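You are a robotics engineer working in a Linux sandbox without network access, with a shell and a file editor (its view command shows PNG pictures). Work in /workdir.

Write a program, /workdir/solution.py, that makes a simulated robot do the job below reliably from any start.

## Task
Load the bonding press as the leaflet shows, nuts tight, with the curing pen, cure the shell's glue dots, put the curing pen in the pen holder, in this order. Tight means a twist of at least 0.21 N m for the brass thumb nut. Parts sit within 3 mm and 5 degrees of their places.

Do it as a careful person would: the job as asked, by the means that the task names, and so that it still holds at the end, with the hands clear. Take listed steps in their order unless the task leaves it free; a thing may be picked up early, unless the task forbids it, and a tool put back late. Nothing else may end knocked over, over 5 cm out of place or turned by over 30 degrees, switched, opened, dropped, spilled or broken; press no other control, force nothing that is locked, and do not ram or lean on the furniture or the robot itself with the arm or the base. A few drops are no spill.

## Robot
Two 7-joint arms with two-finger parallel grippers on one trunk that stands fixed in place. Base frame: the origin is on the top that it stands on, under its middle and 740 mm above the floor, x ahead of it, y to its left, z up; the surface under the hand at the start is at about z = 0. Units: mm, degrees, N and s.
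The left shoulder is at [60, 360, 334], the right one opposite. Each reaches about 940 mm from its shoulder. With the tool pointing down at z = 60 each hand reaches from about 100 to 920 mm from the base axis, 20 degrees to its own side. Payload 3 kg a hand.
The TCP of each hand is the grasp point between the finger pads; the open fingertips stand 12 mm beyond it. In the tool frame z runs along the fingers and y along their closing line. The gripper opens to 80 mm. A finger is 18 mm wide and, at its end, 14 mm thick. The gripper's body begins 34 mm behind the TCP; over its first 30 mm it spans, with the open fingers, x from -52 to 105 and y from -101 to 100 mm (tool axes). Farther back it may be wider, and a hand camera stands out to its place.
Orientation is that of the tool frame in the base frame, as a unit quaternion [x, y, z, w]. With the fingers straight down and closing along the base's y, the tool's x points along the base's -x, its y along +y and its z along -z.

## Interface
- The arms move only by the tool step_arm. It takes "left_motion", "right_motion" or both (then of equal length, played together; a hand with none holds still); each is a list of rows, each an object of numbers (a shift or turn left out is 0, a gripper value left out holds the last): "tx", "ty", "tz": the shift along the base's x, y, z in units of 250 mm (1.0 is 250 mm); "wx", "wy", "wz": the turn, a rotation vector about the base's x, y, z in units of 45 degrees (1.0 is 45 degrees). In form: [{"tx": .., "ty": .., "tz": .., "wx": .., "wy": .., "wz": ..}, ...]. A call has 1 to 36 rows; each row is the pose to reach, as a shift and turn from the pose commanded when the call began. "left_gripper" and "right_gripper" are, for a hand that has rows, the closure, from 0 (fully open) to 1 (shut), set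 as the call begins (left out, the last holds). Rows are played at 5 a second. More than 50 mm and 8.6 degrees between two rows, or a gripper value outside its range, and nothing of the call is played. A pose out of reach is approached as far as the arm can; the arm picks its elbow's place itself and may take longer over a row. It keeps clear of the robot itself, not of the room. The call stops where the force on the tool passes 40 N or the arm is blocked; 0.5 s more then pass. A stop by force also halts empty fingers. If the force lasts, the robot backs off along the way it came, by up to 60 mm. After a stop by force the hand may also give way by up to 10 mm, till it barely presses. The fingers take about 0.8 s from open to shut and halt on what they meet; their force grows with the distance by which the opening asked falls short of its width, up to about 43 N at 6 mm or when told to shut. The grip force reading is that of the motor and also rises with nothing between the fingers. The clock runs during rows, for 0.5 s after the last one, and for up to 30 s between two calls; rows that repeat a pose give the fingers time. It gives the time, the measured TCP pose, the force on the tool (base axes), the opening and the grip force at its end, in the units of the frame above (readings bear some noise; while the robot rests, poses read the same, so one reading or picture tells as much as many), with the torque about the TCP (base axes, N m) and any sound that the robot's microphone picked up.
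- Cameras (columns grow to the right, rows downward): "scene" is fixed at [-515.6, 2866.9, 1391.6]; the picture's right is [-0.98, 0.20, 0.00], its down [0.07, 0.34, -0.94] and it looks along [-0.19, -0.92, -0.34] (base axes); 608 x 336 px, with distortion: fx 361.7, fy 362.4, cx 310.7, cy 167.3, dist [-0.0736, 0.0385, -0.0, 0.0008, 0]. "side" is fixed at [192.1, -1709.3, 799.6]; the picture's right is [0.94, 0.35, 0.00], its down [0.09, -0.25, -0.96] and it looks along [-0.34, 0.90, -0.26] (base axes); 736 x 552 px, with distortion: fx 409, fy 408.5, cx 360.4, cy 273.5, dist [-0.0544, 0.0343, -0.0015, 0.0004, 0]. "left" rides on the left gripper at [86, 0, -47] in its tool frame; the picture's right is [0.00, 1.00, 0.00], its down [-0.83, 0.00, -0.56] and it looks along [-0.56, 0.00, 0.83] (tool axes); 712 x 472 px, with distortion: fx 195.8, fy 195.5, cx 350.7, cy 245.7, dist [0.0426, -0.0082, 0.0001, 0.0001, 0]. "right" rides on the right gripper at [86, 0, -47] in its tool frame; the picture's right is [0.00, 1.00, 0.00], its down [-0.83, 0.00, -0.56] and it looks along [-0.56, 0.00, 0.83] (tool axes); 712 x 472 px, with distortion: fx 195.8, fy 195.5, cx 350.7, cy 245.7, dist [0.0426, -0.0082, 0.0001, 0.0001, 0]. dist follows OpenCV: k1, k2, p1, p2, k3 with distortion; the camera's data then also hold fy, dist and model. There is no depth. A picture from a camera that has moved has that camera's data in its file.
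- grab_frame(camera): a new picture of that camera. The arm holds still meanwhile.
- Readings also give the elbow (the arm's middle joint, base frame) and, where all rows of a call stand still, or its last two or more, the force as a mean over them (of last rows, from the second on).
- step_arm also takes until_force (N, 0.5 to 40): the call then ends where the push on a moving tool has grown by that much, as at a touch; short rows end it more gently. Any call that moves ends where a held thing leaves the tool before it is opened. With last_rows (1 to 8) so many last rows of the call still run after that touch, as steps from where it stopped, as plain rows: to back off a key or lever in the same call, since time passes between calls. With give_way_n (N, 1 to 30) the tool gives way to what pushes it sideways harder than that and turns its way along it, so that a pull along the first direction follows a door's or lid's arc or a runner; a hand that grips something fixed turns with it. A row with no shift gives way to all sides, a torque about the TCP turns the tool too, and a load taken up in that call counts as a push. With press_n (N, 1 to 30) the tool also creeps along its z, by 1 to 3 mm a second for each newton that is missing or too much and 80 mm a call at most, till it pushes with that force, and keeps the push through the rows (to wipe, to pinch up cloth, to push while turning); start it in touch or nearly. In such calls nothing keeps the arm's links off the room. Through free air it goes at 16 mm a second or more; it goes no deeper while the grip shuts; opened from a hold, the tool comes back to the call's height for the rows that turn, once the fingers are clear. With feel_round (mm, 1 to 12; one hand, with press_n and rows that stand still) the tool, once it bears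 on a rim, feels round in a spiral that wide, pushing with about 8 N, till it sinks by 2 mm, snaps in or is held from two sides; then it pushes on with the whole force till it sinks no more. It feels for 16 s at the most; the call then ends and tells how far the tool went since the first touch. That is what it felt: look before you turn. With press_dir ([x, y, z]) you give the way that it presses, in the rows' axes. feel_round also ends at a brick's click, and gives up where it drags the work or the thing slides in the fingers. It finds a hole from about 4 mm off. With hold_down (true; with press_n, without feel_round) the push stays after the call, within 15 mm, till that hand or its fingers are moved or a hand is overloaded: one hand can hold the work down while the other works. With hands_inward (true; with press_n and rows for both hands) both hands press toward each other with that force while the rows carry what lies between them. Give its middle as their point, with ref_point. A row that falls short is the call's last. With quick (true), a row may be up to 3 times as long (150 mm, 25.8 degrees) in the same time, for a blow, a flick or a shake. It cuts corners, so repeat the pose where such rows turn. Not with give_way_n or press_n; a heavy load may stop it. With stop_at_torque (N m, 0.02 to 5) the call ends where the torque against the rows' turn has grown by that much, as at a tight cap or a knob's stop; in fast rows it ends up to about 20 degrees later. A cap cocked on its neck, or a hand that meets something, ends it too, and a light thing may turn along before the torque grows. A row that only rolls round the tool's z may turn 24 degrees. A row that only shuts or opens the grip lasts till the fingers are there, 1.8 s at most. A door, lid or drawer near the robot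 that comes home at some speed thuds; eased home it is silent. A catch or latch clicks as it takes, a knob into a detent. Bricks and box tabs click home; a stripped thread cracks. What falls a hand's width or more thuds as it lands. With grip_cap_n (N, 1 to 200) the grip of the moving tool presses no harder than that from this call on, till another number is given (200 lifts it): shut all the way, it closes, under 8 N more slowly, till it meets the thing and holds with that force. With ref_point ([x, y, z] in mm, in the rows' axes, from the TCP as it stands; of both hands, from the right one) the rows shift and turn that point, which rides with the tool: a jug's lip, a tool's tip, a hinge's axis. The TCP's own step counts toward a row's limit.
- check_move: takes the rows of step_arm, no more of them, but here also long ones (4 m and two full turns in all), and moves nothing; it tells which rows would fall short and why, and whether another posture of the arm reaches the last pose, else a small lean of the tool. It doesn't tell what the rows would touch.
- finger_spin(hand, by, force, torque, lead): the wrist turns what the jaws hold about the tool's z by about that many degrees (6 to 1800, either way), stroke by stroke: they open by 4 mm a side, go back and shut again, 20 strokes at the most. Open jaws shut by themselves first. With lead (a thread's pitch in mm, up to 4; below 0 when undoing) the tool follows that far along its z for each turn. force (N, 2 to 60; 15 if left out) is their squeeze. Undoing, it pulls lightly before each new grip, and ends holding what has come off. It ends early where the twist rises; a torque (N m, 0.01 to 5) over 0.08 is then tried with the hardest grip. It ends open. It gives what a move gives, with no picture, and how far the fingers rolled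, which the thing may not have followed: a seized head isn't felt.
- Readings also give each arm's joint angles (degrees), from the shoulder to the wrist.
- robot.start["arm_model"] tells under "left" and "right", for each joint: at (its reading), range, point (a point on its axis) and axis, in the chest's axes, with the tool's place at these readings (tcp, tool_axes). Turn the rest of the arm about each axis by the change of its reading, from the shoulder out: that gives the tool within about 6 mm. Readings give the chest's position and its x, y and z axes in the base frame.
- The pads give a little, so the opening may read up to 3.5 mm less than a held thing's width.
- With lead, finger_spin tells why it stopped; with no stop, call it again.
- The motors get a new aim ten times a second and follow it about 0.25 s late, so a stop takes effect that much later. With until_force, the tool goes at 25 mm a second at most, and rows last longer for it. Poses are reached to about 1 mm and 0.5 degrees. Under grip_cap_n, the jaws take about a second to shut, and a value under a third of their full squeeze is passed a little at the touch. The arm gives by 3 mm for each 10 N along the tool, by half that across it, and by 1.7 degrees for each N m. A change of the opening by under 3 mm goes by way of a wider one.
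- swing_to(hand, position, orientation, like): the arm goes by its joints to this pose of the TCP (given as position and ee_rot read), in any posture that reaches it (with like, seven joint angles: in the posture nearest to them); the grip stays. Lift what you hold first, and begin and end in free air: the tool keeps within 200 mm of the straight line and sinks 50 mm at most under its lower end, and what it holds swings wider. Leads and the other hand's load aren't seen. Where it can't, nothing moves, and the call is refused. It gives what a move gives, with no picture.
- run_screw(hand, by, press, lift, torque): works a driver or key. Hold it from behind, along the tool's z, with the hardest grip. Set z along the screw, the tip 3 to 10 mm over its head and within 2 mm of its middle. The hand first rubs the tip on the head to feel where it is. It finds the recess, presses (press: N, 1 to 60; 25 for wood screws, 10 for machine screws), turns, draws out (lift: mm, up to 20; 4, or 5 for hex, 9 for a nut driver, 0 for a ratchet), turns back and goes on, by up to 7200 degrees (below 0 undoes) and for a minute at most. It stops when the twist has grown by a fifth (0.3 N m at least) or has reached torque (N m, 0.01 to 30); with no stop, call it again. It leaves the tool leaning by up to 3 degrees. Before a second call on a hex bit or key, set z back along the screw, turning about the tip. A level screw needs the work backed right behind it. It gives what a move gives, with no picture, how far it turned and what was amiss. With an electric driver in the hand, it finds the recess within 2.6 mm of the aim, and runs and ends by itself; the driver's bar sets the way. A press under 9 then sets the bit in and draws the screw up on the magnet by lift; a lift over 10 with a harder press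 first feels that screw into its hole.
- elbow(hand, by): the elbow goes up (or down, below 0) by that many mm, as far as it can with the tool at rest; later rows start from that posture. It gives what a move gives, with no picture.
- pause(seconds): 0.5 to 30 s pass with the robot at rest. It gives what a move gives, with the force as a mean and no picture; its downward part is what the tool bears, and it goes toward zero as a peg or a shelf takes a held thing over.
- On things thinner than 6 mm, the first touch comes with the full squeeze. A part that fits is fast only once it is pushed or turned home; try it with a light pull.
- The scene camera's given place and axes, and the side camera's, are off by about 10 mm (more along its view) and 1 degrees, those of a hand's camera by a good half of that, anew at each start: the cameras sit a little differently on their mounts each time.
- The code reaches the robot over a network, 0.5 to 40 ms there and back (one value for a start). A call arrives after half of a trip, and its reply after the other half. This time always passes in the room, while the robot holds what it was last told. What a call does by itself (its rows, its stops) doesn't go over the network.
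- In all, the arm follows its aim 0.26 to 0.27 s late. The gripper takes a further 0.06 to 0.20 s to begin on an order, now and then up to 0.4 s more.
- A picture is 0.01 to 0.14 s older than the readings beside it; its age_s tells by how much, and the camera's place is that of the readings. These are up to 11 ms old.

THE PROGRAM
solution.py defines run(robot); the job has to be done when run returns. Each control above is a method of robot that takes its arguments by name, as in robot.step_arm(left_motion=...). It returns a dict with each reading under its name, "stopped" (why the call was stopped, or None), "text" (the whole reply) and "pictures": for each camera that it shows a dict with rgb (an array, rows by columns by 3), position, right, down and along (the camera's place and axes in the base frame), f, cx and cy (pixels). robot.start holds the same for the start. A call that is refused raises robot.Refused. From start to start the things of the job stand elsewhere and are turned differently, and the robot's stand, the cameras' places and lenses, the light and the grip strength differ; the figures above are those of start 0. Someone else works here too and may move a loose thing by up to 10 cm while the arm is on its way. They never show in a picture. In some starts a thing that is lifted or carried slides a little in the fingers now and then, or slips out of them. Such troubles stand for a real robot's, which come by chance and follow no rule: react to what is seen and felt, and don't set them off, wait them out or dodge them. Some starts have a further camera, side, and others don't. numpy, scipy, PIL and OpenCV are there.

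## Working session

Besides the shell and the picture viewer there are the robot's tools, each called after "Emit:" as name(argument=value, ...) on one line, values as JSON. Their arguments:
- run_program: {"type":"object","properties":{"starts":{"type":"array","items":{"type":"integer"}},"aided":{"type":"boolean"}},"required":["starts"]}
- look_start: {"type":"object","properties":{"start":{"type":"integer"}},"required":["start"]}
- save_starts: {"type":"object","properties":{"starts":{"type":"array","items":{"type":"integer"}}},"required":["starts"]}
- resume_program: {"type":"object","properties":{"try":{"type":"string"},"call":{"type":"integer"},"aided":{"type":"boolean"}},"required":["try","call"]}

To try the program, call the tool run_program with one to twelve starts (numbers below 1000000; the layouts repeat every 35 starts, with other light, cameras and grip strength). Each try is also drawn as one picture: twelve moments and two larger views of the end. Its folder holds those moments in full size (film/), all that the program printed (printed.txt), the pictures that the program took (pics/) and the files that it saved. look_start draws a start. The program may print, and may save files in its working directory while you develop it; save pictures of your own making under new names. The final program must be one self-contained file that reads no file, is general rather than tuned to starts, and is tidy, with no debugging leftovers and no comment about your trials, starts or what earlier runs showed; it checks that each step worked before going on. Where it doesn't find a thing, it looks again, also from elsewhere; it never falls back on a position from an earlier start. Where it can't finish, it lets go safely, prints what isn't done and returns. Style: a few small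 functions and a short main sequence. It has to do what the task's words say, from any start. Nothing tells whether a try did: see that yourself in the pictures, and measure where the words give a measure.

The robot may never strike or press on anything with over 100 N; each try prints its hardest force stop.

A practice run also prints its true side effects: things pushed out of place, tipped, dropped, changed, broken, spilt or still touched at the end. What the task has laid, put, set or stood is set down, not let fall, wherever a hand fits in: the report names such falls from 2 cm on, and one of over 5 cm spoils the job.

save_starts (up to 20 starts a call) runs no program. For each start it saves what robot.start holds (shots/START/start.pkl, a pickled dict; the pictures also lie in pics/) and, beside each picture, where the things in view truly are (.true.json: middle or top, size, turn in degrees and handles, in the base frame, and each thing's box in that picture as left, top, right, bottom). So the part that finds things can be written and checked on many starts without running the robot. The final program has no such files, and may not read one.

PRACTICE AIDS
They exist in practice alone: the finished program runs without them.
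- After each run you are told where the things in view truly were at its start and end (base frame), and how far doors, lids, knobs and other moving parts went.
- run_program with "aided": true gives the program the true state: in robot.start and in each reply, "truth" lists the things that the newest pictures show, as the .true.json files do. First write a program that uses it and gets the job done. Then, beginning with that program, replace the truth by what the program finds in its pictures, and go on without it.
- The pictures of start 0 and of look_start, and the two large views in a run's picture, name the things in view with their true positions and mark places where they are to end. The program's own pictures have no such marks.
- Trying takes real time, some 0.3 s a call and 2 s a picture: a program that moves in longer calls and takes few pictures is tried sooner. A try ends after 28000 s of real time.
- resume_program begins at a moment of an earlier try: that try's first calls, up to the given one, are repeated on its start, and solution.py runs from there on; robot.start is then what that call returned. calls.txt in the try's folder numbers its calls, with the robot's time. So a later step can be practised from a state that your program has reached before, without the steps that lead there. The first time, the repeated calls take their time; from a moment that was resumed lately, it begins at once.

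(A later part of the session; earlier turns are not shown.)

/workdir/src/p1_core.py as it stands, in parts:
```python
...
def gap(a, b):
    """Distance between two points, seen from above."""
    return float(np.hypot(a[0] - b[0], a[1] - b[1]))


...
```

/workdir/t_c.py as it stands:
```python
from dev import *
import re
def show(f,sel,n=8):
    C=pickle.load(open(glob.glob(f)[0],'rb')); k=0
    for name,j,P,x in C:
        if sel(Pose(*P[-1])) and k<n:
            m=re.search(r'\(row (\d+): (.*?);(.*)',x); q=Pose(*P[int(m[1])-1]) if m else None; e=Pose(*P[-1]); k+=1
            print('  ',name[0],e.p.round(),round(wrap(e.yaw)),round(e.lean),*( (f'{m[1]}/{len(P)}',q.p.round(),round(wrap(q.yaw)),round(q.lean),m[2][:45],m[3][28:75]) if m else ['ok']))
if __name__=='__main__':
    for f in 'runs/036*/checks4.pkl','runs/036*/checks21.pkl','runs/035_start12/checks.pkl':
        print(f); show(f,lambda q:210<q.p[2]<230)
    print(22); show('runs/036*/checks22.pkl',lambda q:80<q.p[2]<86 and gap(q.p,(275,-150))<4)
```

Emit:
run_program(starts=[32,33], aided=true)

```text
start 32: the program ran to its end; ended at 289 s after 362 calls; force stops 0; side effects: none; picture: runs/044_start32/film.png
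truly, at the start (base frame, mm): locating pin middle [376.0, 51.0, 16.0], turned -106.0 degrees; locating pin middle [484.0, 122.0, 16.0], turned 7.0 degrees; locating pin middle [211.0, -161.0, 16.0], turned 114.0 degrees; grey cover shell middle [93.0, 132.0, 7.0], turned -142.0 degrees; green display middle [430.0, -240.0, 5.0], turned -27.0 degrees; cover glass middle [524.0, 35.0, 2.0], turned -95.0 degrees; black pressure plate middle [249.0, -527.0, 23.0], turned 64.0 degrees; brass thumb nut middle [403.0, -480.0, 7.0], turned -24.0 degrees; brass thumb nut middle [412.0, -337.0, 7.0], turned -20.0 degrees; curing pen middle [390.0, -620.0, 67.0], turned -90.0 degrees; pen holder top [390.0, -620.0, 6.0], turned -90.0 degrees; leaflet middle [621.0, -279.0, 133.0], turned -85.0 degrees
truly, at the end (base frame, mm): locating pin middle [376.0, 51.0, 16.0], turned -106.0 degrees; locating pin middle [484.0, 122.0, 16.0], turned 7.0 degrees; grey cover shell middle [93.0, 132.0, 7.0], turned -142.0 degrees; green display middle [430.0, -240.0, 5.0], turned -27.0 degrees; cover glass middle [524.0, 35.0, 2.0], turned -95.0 degrees; black pressure plate middle [249.0, -527.0, 23.0], turned 64.0 degrees; brass thumb nut middle [403.0, -480.0, 7.0], turned -24.0 degrees; brass thumb nut middle [412.0, -337.0, 7.0], turned -20.0 degrees; curing pen middle [390.0, -620.0, 67.0], turned -90.0 degrees; pen holder top [390.0, -620.0, 6.0], turned -90.0 degrees
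4 no:display FAIL <display [  8.6 240.1   0. ] y61.5 s0.70 m0.00> 356 273s

start 33: the program ran to its end; ended at 162 s after 93 calls; force stops 0; side effects: none; picture: runs/044_start33/film.png
truly, at the start (base frame, mm): locating pin middle [344.0, 437.0, 16.0], turned 80.0 degrees; locating pin middle [306.0, 577.0, 16.0], turned 34.0 degrees; locating pin middle [440.0, 444.0, 16.0], turned 123.0 degrees; grey cover shell middle [410.0, 343.0, 7.0], turned -136.0 degrees; green display middle [462.0, 626.0, 5.0], turned 179.0 degrees; cover glass middle [455.0, 530.0, 16.0], turned -90.0 degrees; black pressure plate middle [228.0, 9.0, 23.0], turned 172.0 degrees; brass thumb nut middle [388.0, -6.0, 7.0], turned 17.0 degrees; brass thumb nut middle [402.0, 165.0, 7.0], turned 30.0 degrees; curing pen middle [390.0, -120.0, 67.0], turned -90.0 degrees; pen holder top [390.0, -120.0, 6.0], turned -90.0 degrees; leaflet middle [631.0, 310.0, 133.0], turned -80.0 degrees
truly, at the end (base frame, mm): locating pin middle [344.0, 437.0, 16.0], turned 80.0 degrees; locating pin middle [306.0, 577.0, 16.0], turned 34.0 degrees; locating pin middle [440.0, 444.0, 16.0], turned 123.0 degrees; grey cover shell middle [410.0, 343.0, 7.0], turned -136.0 degrees; green display middle [462.0, 626.0, 5.0], turned 179.0 degrees; cover glass middle [455.0, 530.0, 16.0], turned -90.0 degrees; black pressure plate middle [228.0, 9.0, 23.0], turned 172.0 degrees; brass thumb nut middle [388.0, -6.0, 7.0], turned 17.0 degrees; brass thumb nut middle [402.0, 165.0, 7.0], turned 30.0 degrees; curing pen middle [390.0, -120.0, 67.0], turned -90.0 degrees; pen holder top [390.0, -120.0, 6.0], turned -90.0 degrees; green valve middle [385.0, -820.0, 24.0],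 turned -90.0 degrees; blue valve middle [385.0, -875.0, 24.0], turned -90.0 degrees; yellow valve middle [385.0, -930.0, 24.0], turned -90.0 degrees; throttle plate middle [290.0, -820.0, 6.0], turned -90.0 degrees; throttle plate middle [290.0, -875.0, 6.0], turned -90.0 degrees
21 out:shell slide:display130 out:display slide:glass70 out:glass out:nut 87 143s
```

```bash
cd /workdir && python -u - <<'E'
from t_c import *
print(4); show('runs/044*/checks4.pkl',lambda q:gap(q.p,(9,240))<230 and q.p[2]<60,16)
print(21); show('runs/044*/checks21.pkl',lambda q:gap(q.p,(168,241))<220 and q.p[2]<60,12)
E
grep -h -A1 "slide <dis\|choose <dis" runs/044*/log.txt | head -30 | cut -c1-150
```

```text
4
   r [ -0. 224.  16.] 99 -10 34/36 [  2. 212. 250.] 99 -10 the arm would meet the robot's body grees; no clear posture reaches the last pose f
   r [ -0. 224.  16.] 99 0 34/36 [ -0. 224. 116.] 99 0 the arm would meet the other arm grees; no clear posture reaches the last pose f
   r [ -0. 224.  16.] 81 -10 34/36 [ -2. 212. 340.] 81 -10 the arm would meet the robot's body grees; no clear posture reaches the last pose f
   r [ -0. 224.  16.] 99 -20 33/36 [ 72. 167. 266.] 92 -20 the arm would meet the robot's body rees; another posture of the arm reaches the la
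   r [ -0. 224.  16.] 81 0 34/36 [ -0. 224. 116.] 81 0 the arm would meet the other arm grees; no clear posture reaches the last pose f
   r [-78. 217.  16.] 61 0 32/36 [ 37. 142. 311.] 51 0 the arm would meet the robot's body grees; another posture of the arm reaches the l
   r [-69. 195.  16.] 61 0 32/36 [ 45. 122. 311.] 50 0 the arm would meet the robot's body grees; another posture of the arm reaches the l
   r [-69. 195.  16.] 61 0 32/36 [ 45. 122. 311.] 50 0 the arm would meet the robot's body grees; another posture of the arm reaches the l
   r [  9. 180.  16.] 61 0 34/36 [  9. 180. 311.] 61 0 the arm would meet the robot's body grees; another posture of the arm reaches the l
   r [  9. 180.  16.] 61 0 34/36 [  9. 180. 311.] 61 0 the arm would meet the robot's body grees; another posture of the arm reaches the l
   r [ -2. 161.  16.] 61 10 34/36 [  4. 171. 310.] 61 10 the arm would meet the other arm grees; another posture of the arm reaches the l
   r [  9. 180.  16.] 61 10 34/36 [  9. 180. 296.] 61 10 the arm would meet the other arm grees; another posture of the arm reaches the l
   r [ -2. 161.  16.] -119 0 34/36 [ -2. 161. 116.] -119 0 the arm would meet the robot's body grees; no clear posture reaches the last pose f
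   r [  9. 180.  16.] -119 10 33/36 [ 76. 115. 205.] -127 10 the arm would meet the robot's body grees; no clear posture reaches the last pose f
   r [-43. 210.  16.] 61 -10 32/36 [ 60. 125. 340.] 50 -10 the arm would meet the robot's body grees; another posture of the arm reaches the l
   r [-54. 191.  16.] 61 0 33/36 [ 23. 141. 311.] 54 0 the arm would meet the robot's body grees; another posture of the arm reaches the l
21
   r [348. 241.  16.] 157 0 ok
   r [358. 241.  21.] -98 0 34/36 [168. 241. 121.] -98 0 the arm would meet the other arm egrees; another posture of the arm reaches the 
   r [383. 244.  21.] -98 0 35/36 [193. 244.  21.] -98 0 the arm would meet the robot's body grees; another posture of the arm reaches the l
   r [363. 246.  21.] -98 0 34/36 [173. 246. 121.] -98 0 the arm would meet the other arm egrees; another posture of the arm reaches the 
   r [382. 237.  22.] -98 -10 34/36 [192. 237. 122.] -98 -10 the arm would meet the other arm egrees; another posture of the arm reaches the 
   l [339. 232.  16.] -23 10 ok
   r [354. 230.  22.] -98 -10 34/36 [194. 230. 122.] -98 -10 the arm would meet the other arm egrees; another posture of the arm reaches the 
   r [328. 241.  21.] -98 0 34/36 [168. 241. 121.] -98 0 the arm would meet the other arm egrees; another posture of the arm reaches the 
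   r [374. 230.  23.] -98 -20 35/36 [214. 230.  23.] -98 -20 the arm would meet the robot's body grees; another posture of the arm reaches the l
   r [377. 223.  23.] -98 -20 33/36 [220. 247. 389.] -98 -20 the arm would meet the other arm grees; another posture of the arm reaches the l
   r [353. 244.  21.] -98 0 35/36 [193. 244.  21.] -98 0 the arm would meet the robot's body grees; another posture of the arm reaches the l
   r [333. 246.  21.] -98 0 34/36 [173. 246. 121.] -98 0 the arm would meet the other arm egrees; another posture of the arm reaches the 
   16 choose <display [  8.6 240.1   0. ] y61.5 s0.70 m0.00> [<display [174.8  50.   67. ] y90.0>] [ ]
   16 bring_out <display [  8.6 240.1   0. ] y61.5 s0.70 m0.00>
--
   16   choose <display [  8.6 240.1   0. ] y61.5 s0.70 m0.00> [<display [ 410. -490.    0.] y30.0>] [     ]
   16   -> False 
   16  slide <display [  8.6 240.1   0. ] y61.5 s0.70 m0.00> [ 70.7 -70.7   0. ]
   16   -> False 
   16  slide <display [  8.6 240.1   0. ] y61.5 s0.70 m0.00> [  -0. -100.    0.]
   16   -> False 
   16  slide <display [  8.6 240.1   0. ] y61.5 s0.70 m0.00> [ 25.9 -96.6   0. ]
   16   -> False 
   16  slide <display [  8.6 240.1   0. ] y61.5 s0.70 m0.00> [ 49.5 -49.5   0. ]
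   16   -> False 
   16  slide <display [  8.6 240.1   0. ] y61.5 s0.70 m0.00> [ 60.6 -35.    0. ]
   16   -> False 
   16  slide <display [  8.6 240.1   0. ] y61.5 s0.70 m0.00> [ 96.6 -25.9   0. ]
   16   -> False 
   16  slide <display [  8.6 240.1   0. ] y61.5 s0.70 m0.00> [ 86.6 -50.    0. ]
   16   -> False 
   16  slide <display [  8.6 240.1   0. ] y61.5 s0.70 m0.00> [100.   0.   0.]
   16   -> False 
   16  slide <display [  8.6 240.1   0. ] y61.5 s0.70 m0.00> [ 50.  -86.6   0. ]
   16   -> False 
   16  slide <display [  8.6 240.1   0. ] y61.5 s0.70 m0.00> [ 35.  -60.6   0. ]
   16   -> False 
   16  slide <display [  8.6 240.1   0. ] y61.5 s0.70 m0.00> [  -0. -130.    0.]
   16   -> False 
   16  slide <display [  8.6 240.1   0. ] y61.5 s0.70 m0.00> [  33.6 -125.6    0. ]
   16   -> False 
--
```

```bash
cd /workdir && ls && wc -l src/*.py && cat mk.py ed.py lg todo
```

```text
V0.pkl
base.py
cache
cal.pkl
cam.py
corr_r0.npy
dev.py
ed.py
feas.pkl
h_brute.py
h_collect.py
h_drop.py
h_dry.py
h_flip.py
h_log.py
h_multi.py
h_probe.py
h_t.py
lg
lib.py
mk.py
mont.py
old
pics
res.py
runs
shots
solution.py
src
src_bak1
src_bak2
src_bak3
src_bak4
start0
states
t_att.py
t_c.py
t_chk.py
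t_feas.py
t_hold.py
t_inhand.py
t_ly.py
t_ly2.py
t_ly3.py
t_mem.py
t_pin.py
t_pin2.py
t_pin3.py
t_pin4.py
t_pin5.py
t_shot.py
t_stock.py
t_sv.out
t_sv.py
t_touch.py
t_why.py
tab.py
todo
v
  276 src/p1_core.py
  247 src/p2_vision.py
  287 src/p3_things.py
  268 src/p4_plan.py
  424 src/p5_work.py
  158 src/p6_job.py
 1660 total
import sys,glob
# mk.py [harness]  -> lib.py (all parts) and solution.py (parts + harness)
text='\n\n'.join(open(f).read() for f in sorted(glob.glob('src/p*.py')))
open('lib.py','w').write(text)
for h in sys.argv[1:]: text+='\n\n'+open(h).read()
open('solution.py','w').write(text)
def sub(f,*pairs):
    import glob
    f=glob.glob(f'/workdir/src/{f}*')[0] if len(f)==2 else f
    s=open(f).read()
    for a,b in pairs:
        assert a in s,(f,a); s=s.replace(a,b)
    open(f,'w').write(s)
#!/bin/bash
# lg run [from-pattern] [width]
grep -v "^ *[0-9]* *search\|check_hold \(left\|right\)$\| take \[\| recheck <\| measure_at <\| lower \(left\|right\)\|STATE\| measure_nut " runs/$1*/log.txt | sed -n "/${2:-.}/,\$p" | sed 's/locating //; s/: it sank and bears again.*/ sank/' | cut -c1-${3:-170}
#!/bin/bash
rm -rf /workdir/states/lock*; python -c "import json,sys; json.dump(list(map(int,sys.argv[1:])),open('/workdir/states/todo.json','w'))" "$@"; python mk.py h_log.py h_dry.py h_multi.py
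```

```bash
cd /workdir && cat src/p1_core.py src/p2*.py
```

```text
"""Loads the bonding press, tightens its nuts, cures the glue dots and puts the curing pen back.

Lengths are in mm and angles in degrees, in the base frame unless a name says otherwise.
"""
from collections import Counter, namedtuple
from contextlib import suppress
from copy import copy
from dataclasses import dataclass, replace
from functools import lru_cache
from itertools import islice, product

import cv2
import numpy as np
from scipy.ndimage import map_coordinates
from scipy.optimize import least_squares
from scipy.spatial.transform import Rotation as Rot

UP = np.array([0., 0., 1.])
CAMERA = np.array([86., 0., -47.])  # a hand camera's place in its tool frame
HIGH = 315.  # a fingertip height that clears everything on the bench
AT_REST = [25, 0, -85, 111, 0, 69, 0]  # joint angles that turn the shoulder's bulge out of the other arm's way

# Where the hands take pictures of the bench: bearing and distance from the arm's base, and lean.
STATIONS = (45, 330, 20), (18, 480, 15), (0, 330, 20), (-14, 480, 15), (-45, 520, 15), (-40, 330, 20), (-80, 300, 20)
OTHER_STATIONS = (60, 300, 25), (30, 400, 10), (5, 500, 5), (-20, 270, 30), (-30, 470, 5), (-60, 400, 15), (-70, 260, 30)


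class Trouble(Exception):
    """A step that did not work, and may be tried again."""


class GiveUp(Exception):
    """The job can't be finished."""


# ---------------------------------------------------------------- geometry

def wrap(angle, period=360.):
    return (angle + period / 2) % period - period / 2


def turn(yaw):
    return Rot.from_euler('z', yaw, degrees=True)


def heading(yaw):
    return np.array([np.cos(np.radians(yaw)), np.sin(np.radians(yaw)), 0.])


def bearing(vector):
    return np.degrees(np.arctan2(vector[1], vector[0]))


def gap(a, b):
    """Distance between two points, seen from above."""
    return float(np.hypot(a[0] - b[0], a[1] - b[1]))


def at_height(p, z):
    return np.array([p[0], p[1], z], float)


class Pose(namedtuple('Pose', 'p yaw lean')):
    """A hand's pose with level jaws. At yaw 0 its camera is on the robot's side; lean raises the camera."""

    @property
    def rot(self):
        return Rot.from_euler('yz', [180 + self.lean, self.yaw], degrees=True)

    def shifted(self, by):
        return self._replace(p=self.p + by)

    def at_height(self, z):
        return self._replace(p=at_height(self.p, z))


# ---------------------------------------------------------------- the hands

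class Hand:
    """One arm with its gripper and camera."""

    def __init__(self, robot, name):
        self.robot, self.name = robot, name
        self.side = 1 if name == 'left' else -1
        self.base = at_height(robot.start['arm_model'][name]['point'][0], robot.start['chest position'][2])
        self.mount = np.zeros(6)  # how the camera sits off its given place, in its own axes
        self.white = None  # the bench's colour in this camera
        self.held = None  # what it carries, in the tool frame
        self.grip = None  # how that was taken, and what for
        self.parked = False
        self.read(robot.start)

    def read(self, reply):
        self.reply = reply
        self.p = np.array(reply[self.name + '_position'], float)
        self.rot = Rot.from_quat(reply[self.name + '_ee_rot'])
        self.width = reply[self.name + '_grip_width']
        self.joints = list(reply[self.name + '_joint angles'])
        self.stopped = reply['stopped']
        yaw = bearing(self.rot.apply([0, 1, 0])) - 90
        finger = self.rot.apply(UP)
        self.pose = Pose(self.p, yaw, np.degrees(np.arctan2(-finger @ heading(yaw), -finger[2])))

    def polar(self, pose):
        """Bearing, distance, height, wrist roll and lean of a pose, about this arm's own base."""
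        azimuth = bearing(pose.p - self.base)
        return np.array([azimuth, gap(pose.p, self.base), pose.p[2],
                         wrap(pose.yaw - azimuth + 45 * self.side), pose.lean])

    def unpolar(self, azimuth, radius, z, roll, lean):
        return Pose(at_height(self.base + radius * heading(azimuth), z), azimuth + roll - 45 * self.side, lean)

    def wrist(self, pose):
        """About where the forearm ends, from the shoulder."""
        finger = pose.rot.apply(UP)
        back = pose.p - 207 * finger - self.base
        outward = at_height(back, 0) - (at_height(back, 0) @ finger) * finger
        return back - 88 * outward / np.linalg.norm(outward)

    def slack(self, pose):
        """How far the arm stays from being folded up, stretched or out of wrist roll; below 0 it can't."""
        span = np.linalg.norm(self.wrist(pose))
        return min(span - 228, 700 - span, gap(pose.p - 207 * pose.rot.apply(UP), self.base) - 200, 2 * (156 - abs(self.polar(pose)[3])))

    def elbow_room(self, pose):
        """How far the wrist stays from crowding the other arm's base, and the forearm from crowding the trunk."""
        forearm = at_height(self.wrist(pose), 0)
        nearest = self.base + forearm * np.clip(-self.base @ forearm / (forearm @ forearm), 0, 1)
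        return min(gap(pose.p - 207 * pose.rot.apply(UP), self.base * [1, -1, 1]) - 230,
                   1.5 * (gap(nearest, (np.clip(nearest[0], -96, 0), 0)) - 105))

    def arc(self, start, end):
        """Poses on a way that is straight far from the arm's base and goes round it near by, so that the arm doesn't fold up."""
        a, b = self.polar(start), self.polar(end)
        length = np.hypot(np.radians(b[0] - a[0]) * max(a[1], b[1]), np.linalg.norm((b - a)[1:3]))
        count = int(max(length / 40, np.hypot(abs(b[0] - a[0] + b[3] - a[3]), b[4] - a[4]) / 7.5)) + 1
        poses = []
        for k in range(1, count):
            step = a + (b - a) * k / count
            half, off = np.radians([min(abs(b[0] - a[0]) / 2, 80), min(abs(step[0] - (a[0] + b[0]) / 2), 80)])
            step[1] = max(step[1] * np.cos(half) / np.cos(off), min(step[1], 400))
            while step[1] < 400 and abs(step[3]) < 150 and self.slack(self.unpolar(*step)) < 0:
                step[1] += 5
            poses.append(self.unpolar(*step))
        return poses + [end]

    def rows(self, poses):
        rows, last = [], np.zeros(3)
        for pose in poses:
            spin = (pose.rot * self.rot.inv()).as_rotvec(degrees=True)
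            if np.linalg.norm(spin - last) > 180:  # a turn that goes on past half a circle
                spin *= 1 - 360 / np.linalg.norm(spin)
            rows.append(dict(zip(('tx', 'ty', 'tz', 'wx', 'wy', 'wz'), map(float, [*(pose.p - self.p) / 250, *spin / 45]))))
            last = spin
        return rows

    def call(self, control, **arguments):
        try:
            self.read(control(**arguments))
        except self.robot.Refused as refusal:
            raise Trouble(f'the robot refused a move: {refusal}') from refusal

    def step(self, rows, opening=None, **options):
        if opening is not None:
            options[self.name + '_gripper'] = float(np.clip(1 - opening / 80, 0, 1))
        self.call(self.robot.step_arm, **{self.name + '_motion': rows}, **options)

    def follow(self, poses, speed=42, rest=0, opening=None, **options):
        """Moves through the poses, by at most `speed` mm a row; False where something stopped it."""
        path, last = [], self.pose
        for pose in poses:
            yaw, lean = wrap(pose.yaw - last.yaw), pose.lean - last.lean
            count = int(max(np.linalg.norm(pose.p - last.p) / speed, np.hypot(yaw, lean) / 7.8)) + 1
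            path += [Pose(last.p + (pose.p - last.p) * k, last.yaw + yaw * k, last.lean + lean * k)
                     for k in np.arange(1, count + 1) / count]
            last = pose
        path += [last] * rest
        while path:
            count = min(len(path), 36)
            while sum(abs(wrap(b.yaw - a.yaw)) for a, b in zip(path, path[1:count])) > 150:
                count -= 1
            self.step(self.rows(path[:count]), opening, **options)
            if self.stopped:
                return False
            path = path[count:]
            if path and np.linalg.norm(path[0].p - self.p) > 48:
                return self.follow(path, speed, 0, opening, **options)
        return True

    def error(self, pose):
        return max(np.linalg.norm(pose.p - self.p), 2 * np.degrees((pose.rot * self.rot.inv()).magnitude()))

    def settle(self, pose, within=.5):
        """Corrects the small error that a move leaves."""
        for _ in range(4):
            if self.error(pose) < within or not self.follow([pose], speed=15, rest=1):
                break
        return self.error(pose) < within + 1.5

    def unwind(self):
        """Rolls the wrist back toward the middle of its range."""
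        by = -self.side * (self.joints[6] + 45)
        self.follow([self.pose._replace(yaw=self.pose.yaw + by * k) for k in (.5, 1)])

    def swing_to(self, pose, joints):
        self.call(self.robot.swing_to, hand=self.name, position=pose.p.tolist(), orientation=pose.rot.as_quat().tolist(), like=joints)

    def set_opening(self, opening, **options):
        self.step([{}] * (2 + int(abs(opening - self.width) / 25)), opening, **options)

    def look(self):
        return View(self.robot.grab_frame(camera=self.name)['pictures'][self.name], self)


class View:
    """A hand camera's picture, with the way between its pixels and the room."""

    def __init__(self, picture, hand):
        self.picture, self.hand, self.pose = picture, hand, hand.pose
        self.rgb = picture['rgb']
        self.given = np.array([picture['right'], picture['down'], picture['along']]).T
        self.lens = hand.p + hand.rot.apply(CAMERA)
        height, width = self.rgb.shape[:2]
        self.open = np.zeros((height, width), bool)  # off the picture's rim and clear of the hand's own fingers
        self.open[3:int(.64 * height), 3:-3] = True
        self.open[3:int(.9 * height), abs(np.arange(width) - picture['cx']) < .9 * hand.width] = True

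    def without(self, mask):
        """The view with a part of it painted over in the colours round that part."""
        view, kept = copy(self), np.float32(~mask)
        paint = cv2.blur(self.rgb * kept[..., None], (25, 25)) / (cv2.blur(kept, (25, 25))[..., None] + 1e-6)
        view.rgb, view.open = np.where(mask[..., None], np.uint8(paint + .5), self.rgb), self.open & ~mask
        return view

    @property
    def eye(self):
        return self.lens + self.given @ self.hand.mount[:3]

    @property
    def axes(self):
        return self.given @ cv2.Rodrigues(np.radians(self.hand.mount[3:]))[0]

    def distort(self, x, y):
        k1, k2, p1, p2 = self.picture.get('dist', [0] * 4)[:4]
        r = x * x + y * y
        gain = 1 + (k1 + k2 * r) * r
        return x * gain + 2 * p1 * x * y + p2 * (r + 2 * x * x), y * gain + 2 * p2 * x * y + p1 * (r + 2 * y * y)

    def pixels(self, points):
        x, y, z = np.tensordot(self.axes, points - self.eye, (0, -1))
        depth = np.maximum(z, np.sqrt(x * x + y * y) / 2.4 + 1e-6)
        x, y = self.distort(x / depth, y / depth)
        p = self.picture
        return np.stack([p['cx'] + p['f'] * x, p['cy'] + p.get('fy', p['f']) * y], -1)

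    def rays(self, pixels):
        p, pixels = self.picture, np.asarray(pixels, float)
        x, y = u, v = (pixels[..., 0] - p['cx']) / p['f'], (pixels[..., 1] - p['cy']) / p.get('fy', p['f'])
        for _ in range(8):
            a, b = self.distort(x, y)
            x, y = x + u - a, y + v - b
        return np.stack([x, y, np.ones_like(x)], -1) @ self.axes.T

    def sees(self, points):
        u, v = np.moveaxis(self.pixels(points), -1, 0).astype(int)
        return self.open[v.clip(0, self.open.shape[0] - 1), u.clip(0, self.open.shape[1] - 1)]

    def remoteness(self, points):
        """Low for what the camera sees from near and from above."""
        return np.sqrt((points - self.eye) ** 2 @ [2.2, 2.2, 1])

    def sample(self, image, points):
        pixels = self.pixels(points).astype(np.float32)
        if pixels.ndim == 3:
            return cv2.remap(image, pixels, None, cv2.INTER_LINEAR, borderMode=cv2.BORDER_REPLICATE)
        return map_coordinates(image, pixels.T[::-1], order=1, mode='nearest')
# ---------------------------------------------------------------- seeing

# A colour's range of hue and its usual strength, against the bench taken as white.
COLOURS = {'amber': (0, 35, .4), 'brass': (30, 60, .4), 'green': (62, 115, .4), 'pine': (125, 155, .25),
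           'teal': (115, 225, .1), 'slate': (195, 255, .06), 'blue': (200, 240, .25), 'purple': (238, 290, .25)}


@lru_cache(maxsize=30)
def channel(view, name):
    """How strongly each pixel shows a colour, about 1 for the real thing; the other names give brightness."""
    rgb = view.rgb / np.float32(view.hand.white)
    if name not in COLOURS:
        grey = rgb @ np.float32([1, 1, 1]) / 3
        if name == 'shine':  # the same in the shade as in the light
            return 5 * np.log(np.maximum(grey, .4))
        return (grey - 1) * {'light': 2, 'dark': -2}[name]
    low, high, usual = COLOURS[name]
    rgb = cv2.GaussianBlur(rgb, (0, 0), .6)
    hue, saturation, value = cv2.split(cv2.cvtColor(rgb, cv2.COLOR_RGB2HSV))
    strength = np.maximum(rgb @ np.float32([-.69, 1, -.31]), 0) if name == 'teal' else saturation * value
    strength *= np.clip(((high - low) / 2 - abs(wrap(hue - (low + high) / 2))) / 8 + .5, 0, 1) / usual
    if name == 'brass':  # its glare burns out red and green alike
        strength[(np.minimum(view.rgb[..., 0], view.rgb[..., 1]) > 235) & (saturation > .12)] = 1.5
    return strength


def bench_colour(views):
    points = Chart((330, 0, 0), (250, 600), 15).points(0)
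    return np.median(np.concatenate([view.sample(view.rgb, points)[view.sees(points)] for view in views]), 0)


# A model's edge: the channel is higher inside than outside, or just differs if it isn't `signed`. It shows
# where `facing` holds the cosine between its normal and the way to the camera.
Edge = namedtuple('Edge', 'points normals channel facing signed', defaults=[True])
ALL, FAR, NEAR, SIDE = (-2, 2), (-2, 0), (0, 2), (-.14, .14)


def circles(places, radius, z, colour, facing=ALL, sign=1):
    """Level circles. With sign -1 the channel is higher outside, with 0 on either side."""
    normals = np.array([heading(a) for a in np.arange(0, 360, 7.5 if facing == SIDE else 15 if radius > 6.5 else 22.5)])
    points = np.concatenate([at_height(place, z) + radius * normals for place in places])
    return Edge(points, (sign or 1) * np.tile(normals, (len(places), 1)), colour, facing, sign != 0)


def line(through, z, colour, facing=ALL, spacing=5.):
    """An edge through some points, with the inside on its right."""
    points, normals = [], []
    for a, b in zip(through, through[1:]):
        count = int(gap(a, b) / spacing) + 1
        points += list(np.linspace(at_height(a, z), at_height(b, z), 2 * count + 1)[1::2])
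        normals += [heading(bearing(np.subtract(b, a)) + 90)] * count
    return Edge(np.array(points), np.array(normals), colour, facing)


def corners(x, y):
    return [(a * x, b * y) for a, b in ((1, 1), (1, -1), (-1, -1), (-1, 1))]


def rectangle(length, width, z, colour, facing=ALL, middle=(0, 0)):
    return line(np.add((corners(length / 2, width / 2) * 2)[:5], middle), z, colour, facing)


def flanks(profile, z, colour):
    """The two sides of something that is as wide to the left of its x axis as to the right."""
    return [line(through, z, colour, ALL, 2.) for through in (profile, [(x, -y) for x, y in profile[::-1]])]


def band(x, radius, colour, signed=True):
    """An edge over the back of a cylinder that lies along x, with the inside toward -x."""
    points = [(x, radius * np.sin(a), radius * (1 + np.cos(a))) for a in np.linspace(-1.4, 1.4, 25)]
    return Edge(np.array(points), np.tile(heading(0), (25, 1)), colour, ALL, signed)


MIDDLE = [(0, 0)]
SHIFT, SLIDE, RISE, FREE = np.eye(6)[:2], np.eye(6)[[0, 1, 5]], np.eye(6)[2:3], np.eye(6)


def showing(view, edges, p, rot):
    """The parts of the edges that a view can show."""
    shown = []
    for edge in edges:
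        points = p + rot.apply(edge.points)
        toward = rot.inv().apply(view.eye - points)[:, :2]
        cosine = (toward * edge.normals[:, :2]).sum(1) / (np.linalg.norm(toward, axis=1) + 1e-6)
        keep = (cosine >= edge.facing[0]) & (cosine < edge.facing[1]) & view.sees(points)
        if keep.sum() > 1:
            shown.append(edge._replace(points=edge.points[keep], normals=edge.normals[keep]))
    return shown


def contrast(view, edges, places, turns, reach):
    """For each trial pose, the mean step of the picture across the edges."""
    steps = []
    for edge in edges:
        probes = np.concatenate([edge.points - reach * edge.normals, edge.points + reach * edge.normals])
        values = view.sample(channel(view, edge.channel), places[:, None] + probes @ turns.transpose(0, 2, 1))
        inside, outside = np.split(values, 2, axis=1)
        steps.append(np.tanh(inside - outside if edge.signed else abs(inside - outside)))
    return np.concatenate(steps, 1).mean(1)


def fit(edges, p, rot, views, moves=SLIDE, step=2.):
    """Moves a model, only in the ways listed (shift and turn, six numbers each), till its edges lie best
    on those of the pictures. Gives the place, the turn and the contrast."""
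    shown = [(view, part) for view in views if (part := showing(view, edges, p, rot))]
    if not shown:
        return p, rot, 0.
    lever = max(np.linalg.norm(edge.points[:, :2], axis=1).max() for edge in edges)
    trials = np.array(list(product([0, 1, -1, 2, -2][:5 if len(moves) < 4 else 3], repeat=len(moves)))) @ moves
    for _ in range(30):
        places = p + step * trials[:, :3]
        turns = Rot.from_rotvec(step / max(lever, 25) * trials[:, 3:]) * rot
        scores = np.mean([contrast(view, part, places, turns.as_matrix(), max(step, np.linalg.norm(p - view.eye) / 220))
                          for view, part in shown], 0)
        best = scores.argmax()
        p, rot = places[best], turns[best]
        if best == 0 or len(moves) < 4 and abs(trials[best]).max() < 1.5:
            step /= 2
        if step < .1:
            break
    return p, rot, scores[best]


def best_fit(edges, places, rots, views, moves, step=2.):
    return max((fit(edges, p, rot, views, moves, step) for p, rot in product(places, rots)), key=lambda result: result[2])


class Chart:
    """A level patch of the room, drawn from the views that look at each of its points most squarely."""

    def __init__(self, centre, half, cell):
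        self.cell, self.level = cell, centre[2]
        self.x, self.y = (centre[k] + cell * np.arange(-(half[k] // cell), half[k] // cell + 1) for k in (0, 1))

    def points(self, z):
        x, y = np.meshgrid(self.x, self.y, indexing='ij')
        return np.stack([x, y, np.full_like(x, self.level + z, float)], -1)

    def lookup(self, view, z):
        """The column, row and remoteness of each point in a view, filled in from every eighth point."""
        x, y = np.meshgrid(*(axis[0] + 8 * self.cell * np.arange(len(axis) // 8 + 2) for axis in (self.x, self.y)), indexing='ij')
        points = np.stack([x, y, np.full_like(x, self.level + z, float)], -1)
        coarse = np.float32(np.dstack([view.pixels(points), view.remoteness(points)]))
        return cv2.split(cv2.warpAffine(coarse, np.eye(2, 3) * 8, (len(self.y), len(self.x))))

    def draw(self, views, z, name, count=3, least=1, treat=lambda layer: layer):
        """The median of a channel over the best views at each point; 0 where too few see it."""
        costs = np.full((count, len(self.x), len(self.y)), np.inf, np.float32)
        layers = np.zeros_like(costs)
        for view in views:
            u, v, cost = self.lookup(view, z)
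            layer = treat(cv2.remap(channel(view, name), u, v, cv2.INTER_LINEAR, borderMode=cv2.BORDER_REPLICATE))
            cost[cv2.remap(np.uint8(view.open), u, v, cv2.INTER_NEAREST) == 0] = np.inf
            for k in range(count):  # sorts it in among the best so far
                better = cost < costs[k]
                costs[k], cost = np.minimum(cost, costs[k]), np.maximum(cost, costs[k])
                layers[k], layer = np.where(better, layer, layers[k]), np.where(better, layers[k], layer)
        seen = np.isfinite(costs)
        return np.median(np.where(seen, layers, layers[0]), 0) * seen[least - 1]

    def spots(self, views, z, sign, radius):
        """How much lighter (or darker) each point is than the circle round it, in the direction where that is least."""
        def treat(layer):
            layer = cv2.GaussianBlur(sign * layer, (0, 0), radius / 4.5 / self.cell)
            shifts = [np.round(heading(a)[:2] * radius / self.cell).astype(int) for a in range(0, 180, 30)]
            return layer - np.max([np.roll(layer, s, (0, 1)) + np.roll(layer, -s, (0, 1)) for s in shifts], 0) / 2
        return self.draw(views, z, 'shine', 5, 2, treat)

    def kernel(self, edge, yaw, reach):
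        radius = int((np.linalg.norm(edge.points[:, :2], axis=1).max() + reach) / self.cell) + 2
        kernel = np.zeros((2 * radius + 1,) * 2, np.float32)
        for shift in np.array([-1, -.5, .5, 1]) * reach:
            cells = np.round(turn(yaw).apply(edge.points + shift * edge.normals)[:, :2] / self.cell).astype(int) + radius
            np.add.at(kernel, tuple(cells.T), -np.sign(shift) / 2 / len(cells))
        return cv2.GaussianBlur(kernel, (0, 0), .6)

    def match(self, views, edges, yaws, reach=4.):
        """At each point, how well the worst of the edges matches at the best of the yaws, and that yaw."""
        images = [self.draw(views, float(edge.points[0, 2]), edge.channel) for edge in edges]
        images = [np.minimum(image, 1) if edge.channel in COLOURS else image for image, edge in zip(images, edges)]
        best, best_yaws = np.full_like(images[0], -9), np.zeros_like(images[0])
        for yaw in yaws:
            scores = np.min([cv2.filter2D(image, -1, self.kernel(edge, yaw, reach)) for image, edge in zip(images, edges)], 0)
            best_yaws[scores > best] = yaw
            best = np.maximum(best, scores)
        return best, best_yaws

    def peaks(self, scores, yaws, count=1, apart=20):
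        """The highest scores, each with its place and yaw."""
        scores, points, found = scores.copy(), self.points(0), []
        for _ in range(count):
            cell = np.unravel_index(scores.argmax(), scores.shape)
            found.append((float(scores[cell]), points[cell], float(yaws[cell])))
            scores[np.linalg.norm(points - points[cell], axis=-1) < apart] = -9
        return found


# ---------------------------------------------------------------- the press and the cameras' mounts

DECK = 64.  # the height of the press's deck
HOLES = corners(36, 36.5)  # in the press's frame, whose x runs from stud to stud
STUDS = [(78, 0), (-78, 0)]
RING = [circles(MIDDLE, 6.25, DECK, 'light'), circles(MIDDLE, 4.25, DECK, 'light', sign=-1)]


def find_press(views):
    """The rough middle and yaw of the press's dark deck."""
    chart = Chart((330, 0, 0), (330, 660), 4)
    (score, p, yaw), = chart.peaks(*chart.match(views, [rectangle(188, 106, DECK, 'dark')], np.arange(0, 180, 6), 16))
    if score < .3:
        raise Trouble('the press is not in sight')
    return p, yaw


def ring_pixels(view, p, yaw):
    """The pixels at which a view shows the bright rings round the four pin holes, by the hole's number."""
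    found = {}
    for k, hole in enumerate(HOLES):
        chart = Chart(p + turn(yaw).apply(at_height(hole, 0)), (27, 27), 1)
        (_, place, _), = chart.peaks(*chart.match([view], RING, [0], 1.5))
        place, _, score = fit(RING, place, turn(0), [view], SHIFT, 1.)
        if score > .3 and view.sees(place + UP * DECK):
            found[k] = view.pixels(place + UP * DECK)
    return found if len(found) > 2 else {}


def calibrate(views, p, yaw):
    """Fits the cameras' mounts and the press's place to the rings, as seen in the views."""
    hands = list({view.hand: 0 for view in views})
    holes = np.array([at_height(hole, DECK) for hole in HOLES])

    def misses(x):
        for k, hand in enumerate(hands):
            hand.mount = x[3 + 6 * k:9 + 6 * k].copy()
        places = at_height(x, 0) + turn(x[2]).apply(holes)
        return np.concatenate([(view.pixels(places[list(rings)]) - list(rings.values())).ravel() for view, rings in seen]
                              + [hand.mount * np.repeat([.02, .2], 3) for hand in hands])

    x = np.concatenate([p[:2], [yaw]] + [hand.mount for hand in hands])
    for _ in range(2):
        seen = [(view, rings) for view in views if (rings := ring_pixels(view, at_height(x, 0), x[2]))]
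        if any(sum(view.hand is hand for view, _ in seen) < 3 for hand in hands):
            raise Trouble("the press's pin holes are not in sight")
        for scale in (4, 1, .3):
            x = least_squares(misses, x, loss='cauchy', f_scale=scale).x
    calibrate.info = np.median(abs(misses(x))), np.mean(abs(misses(x)) > 1), len(seen), len(views)
    return at_height(x, 0), x[2]
```

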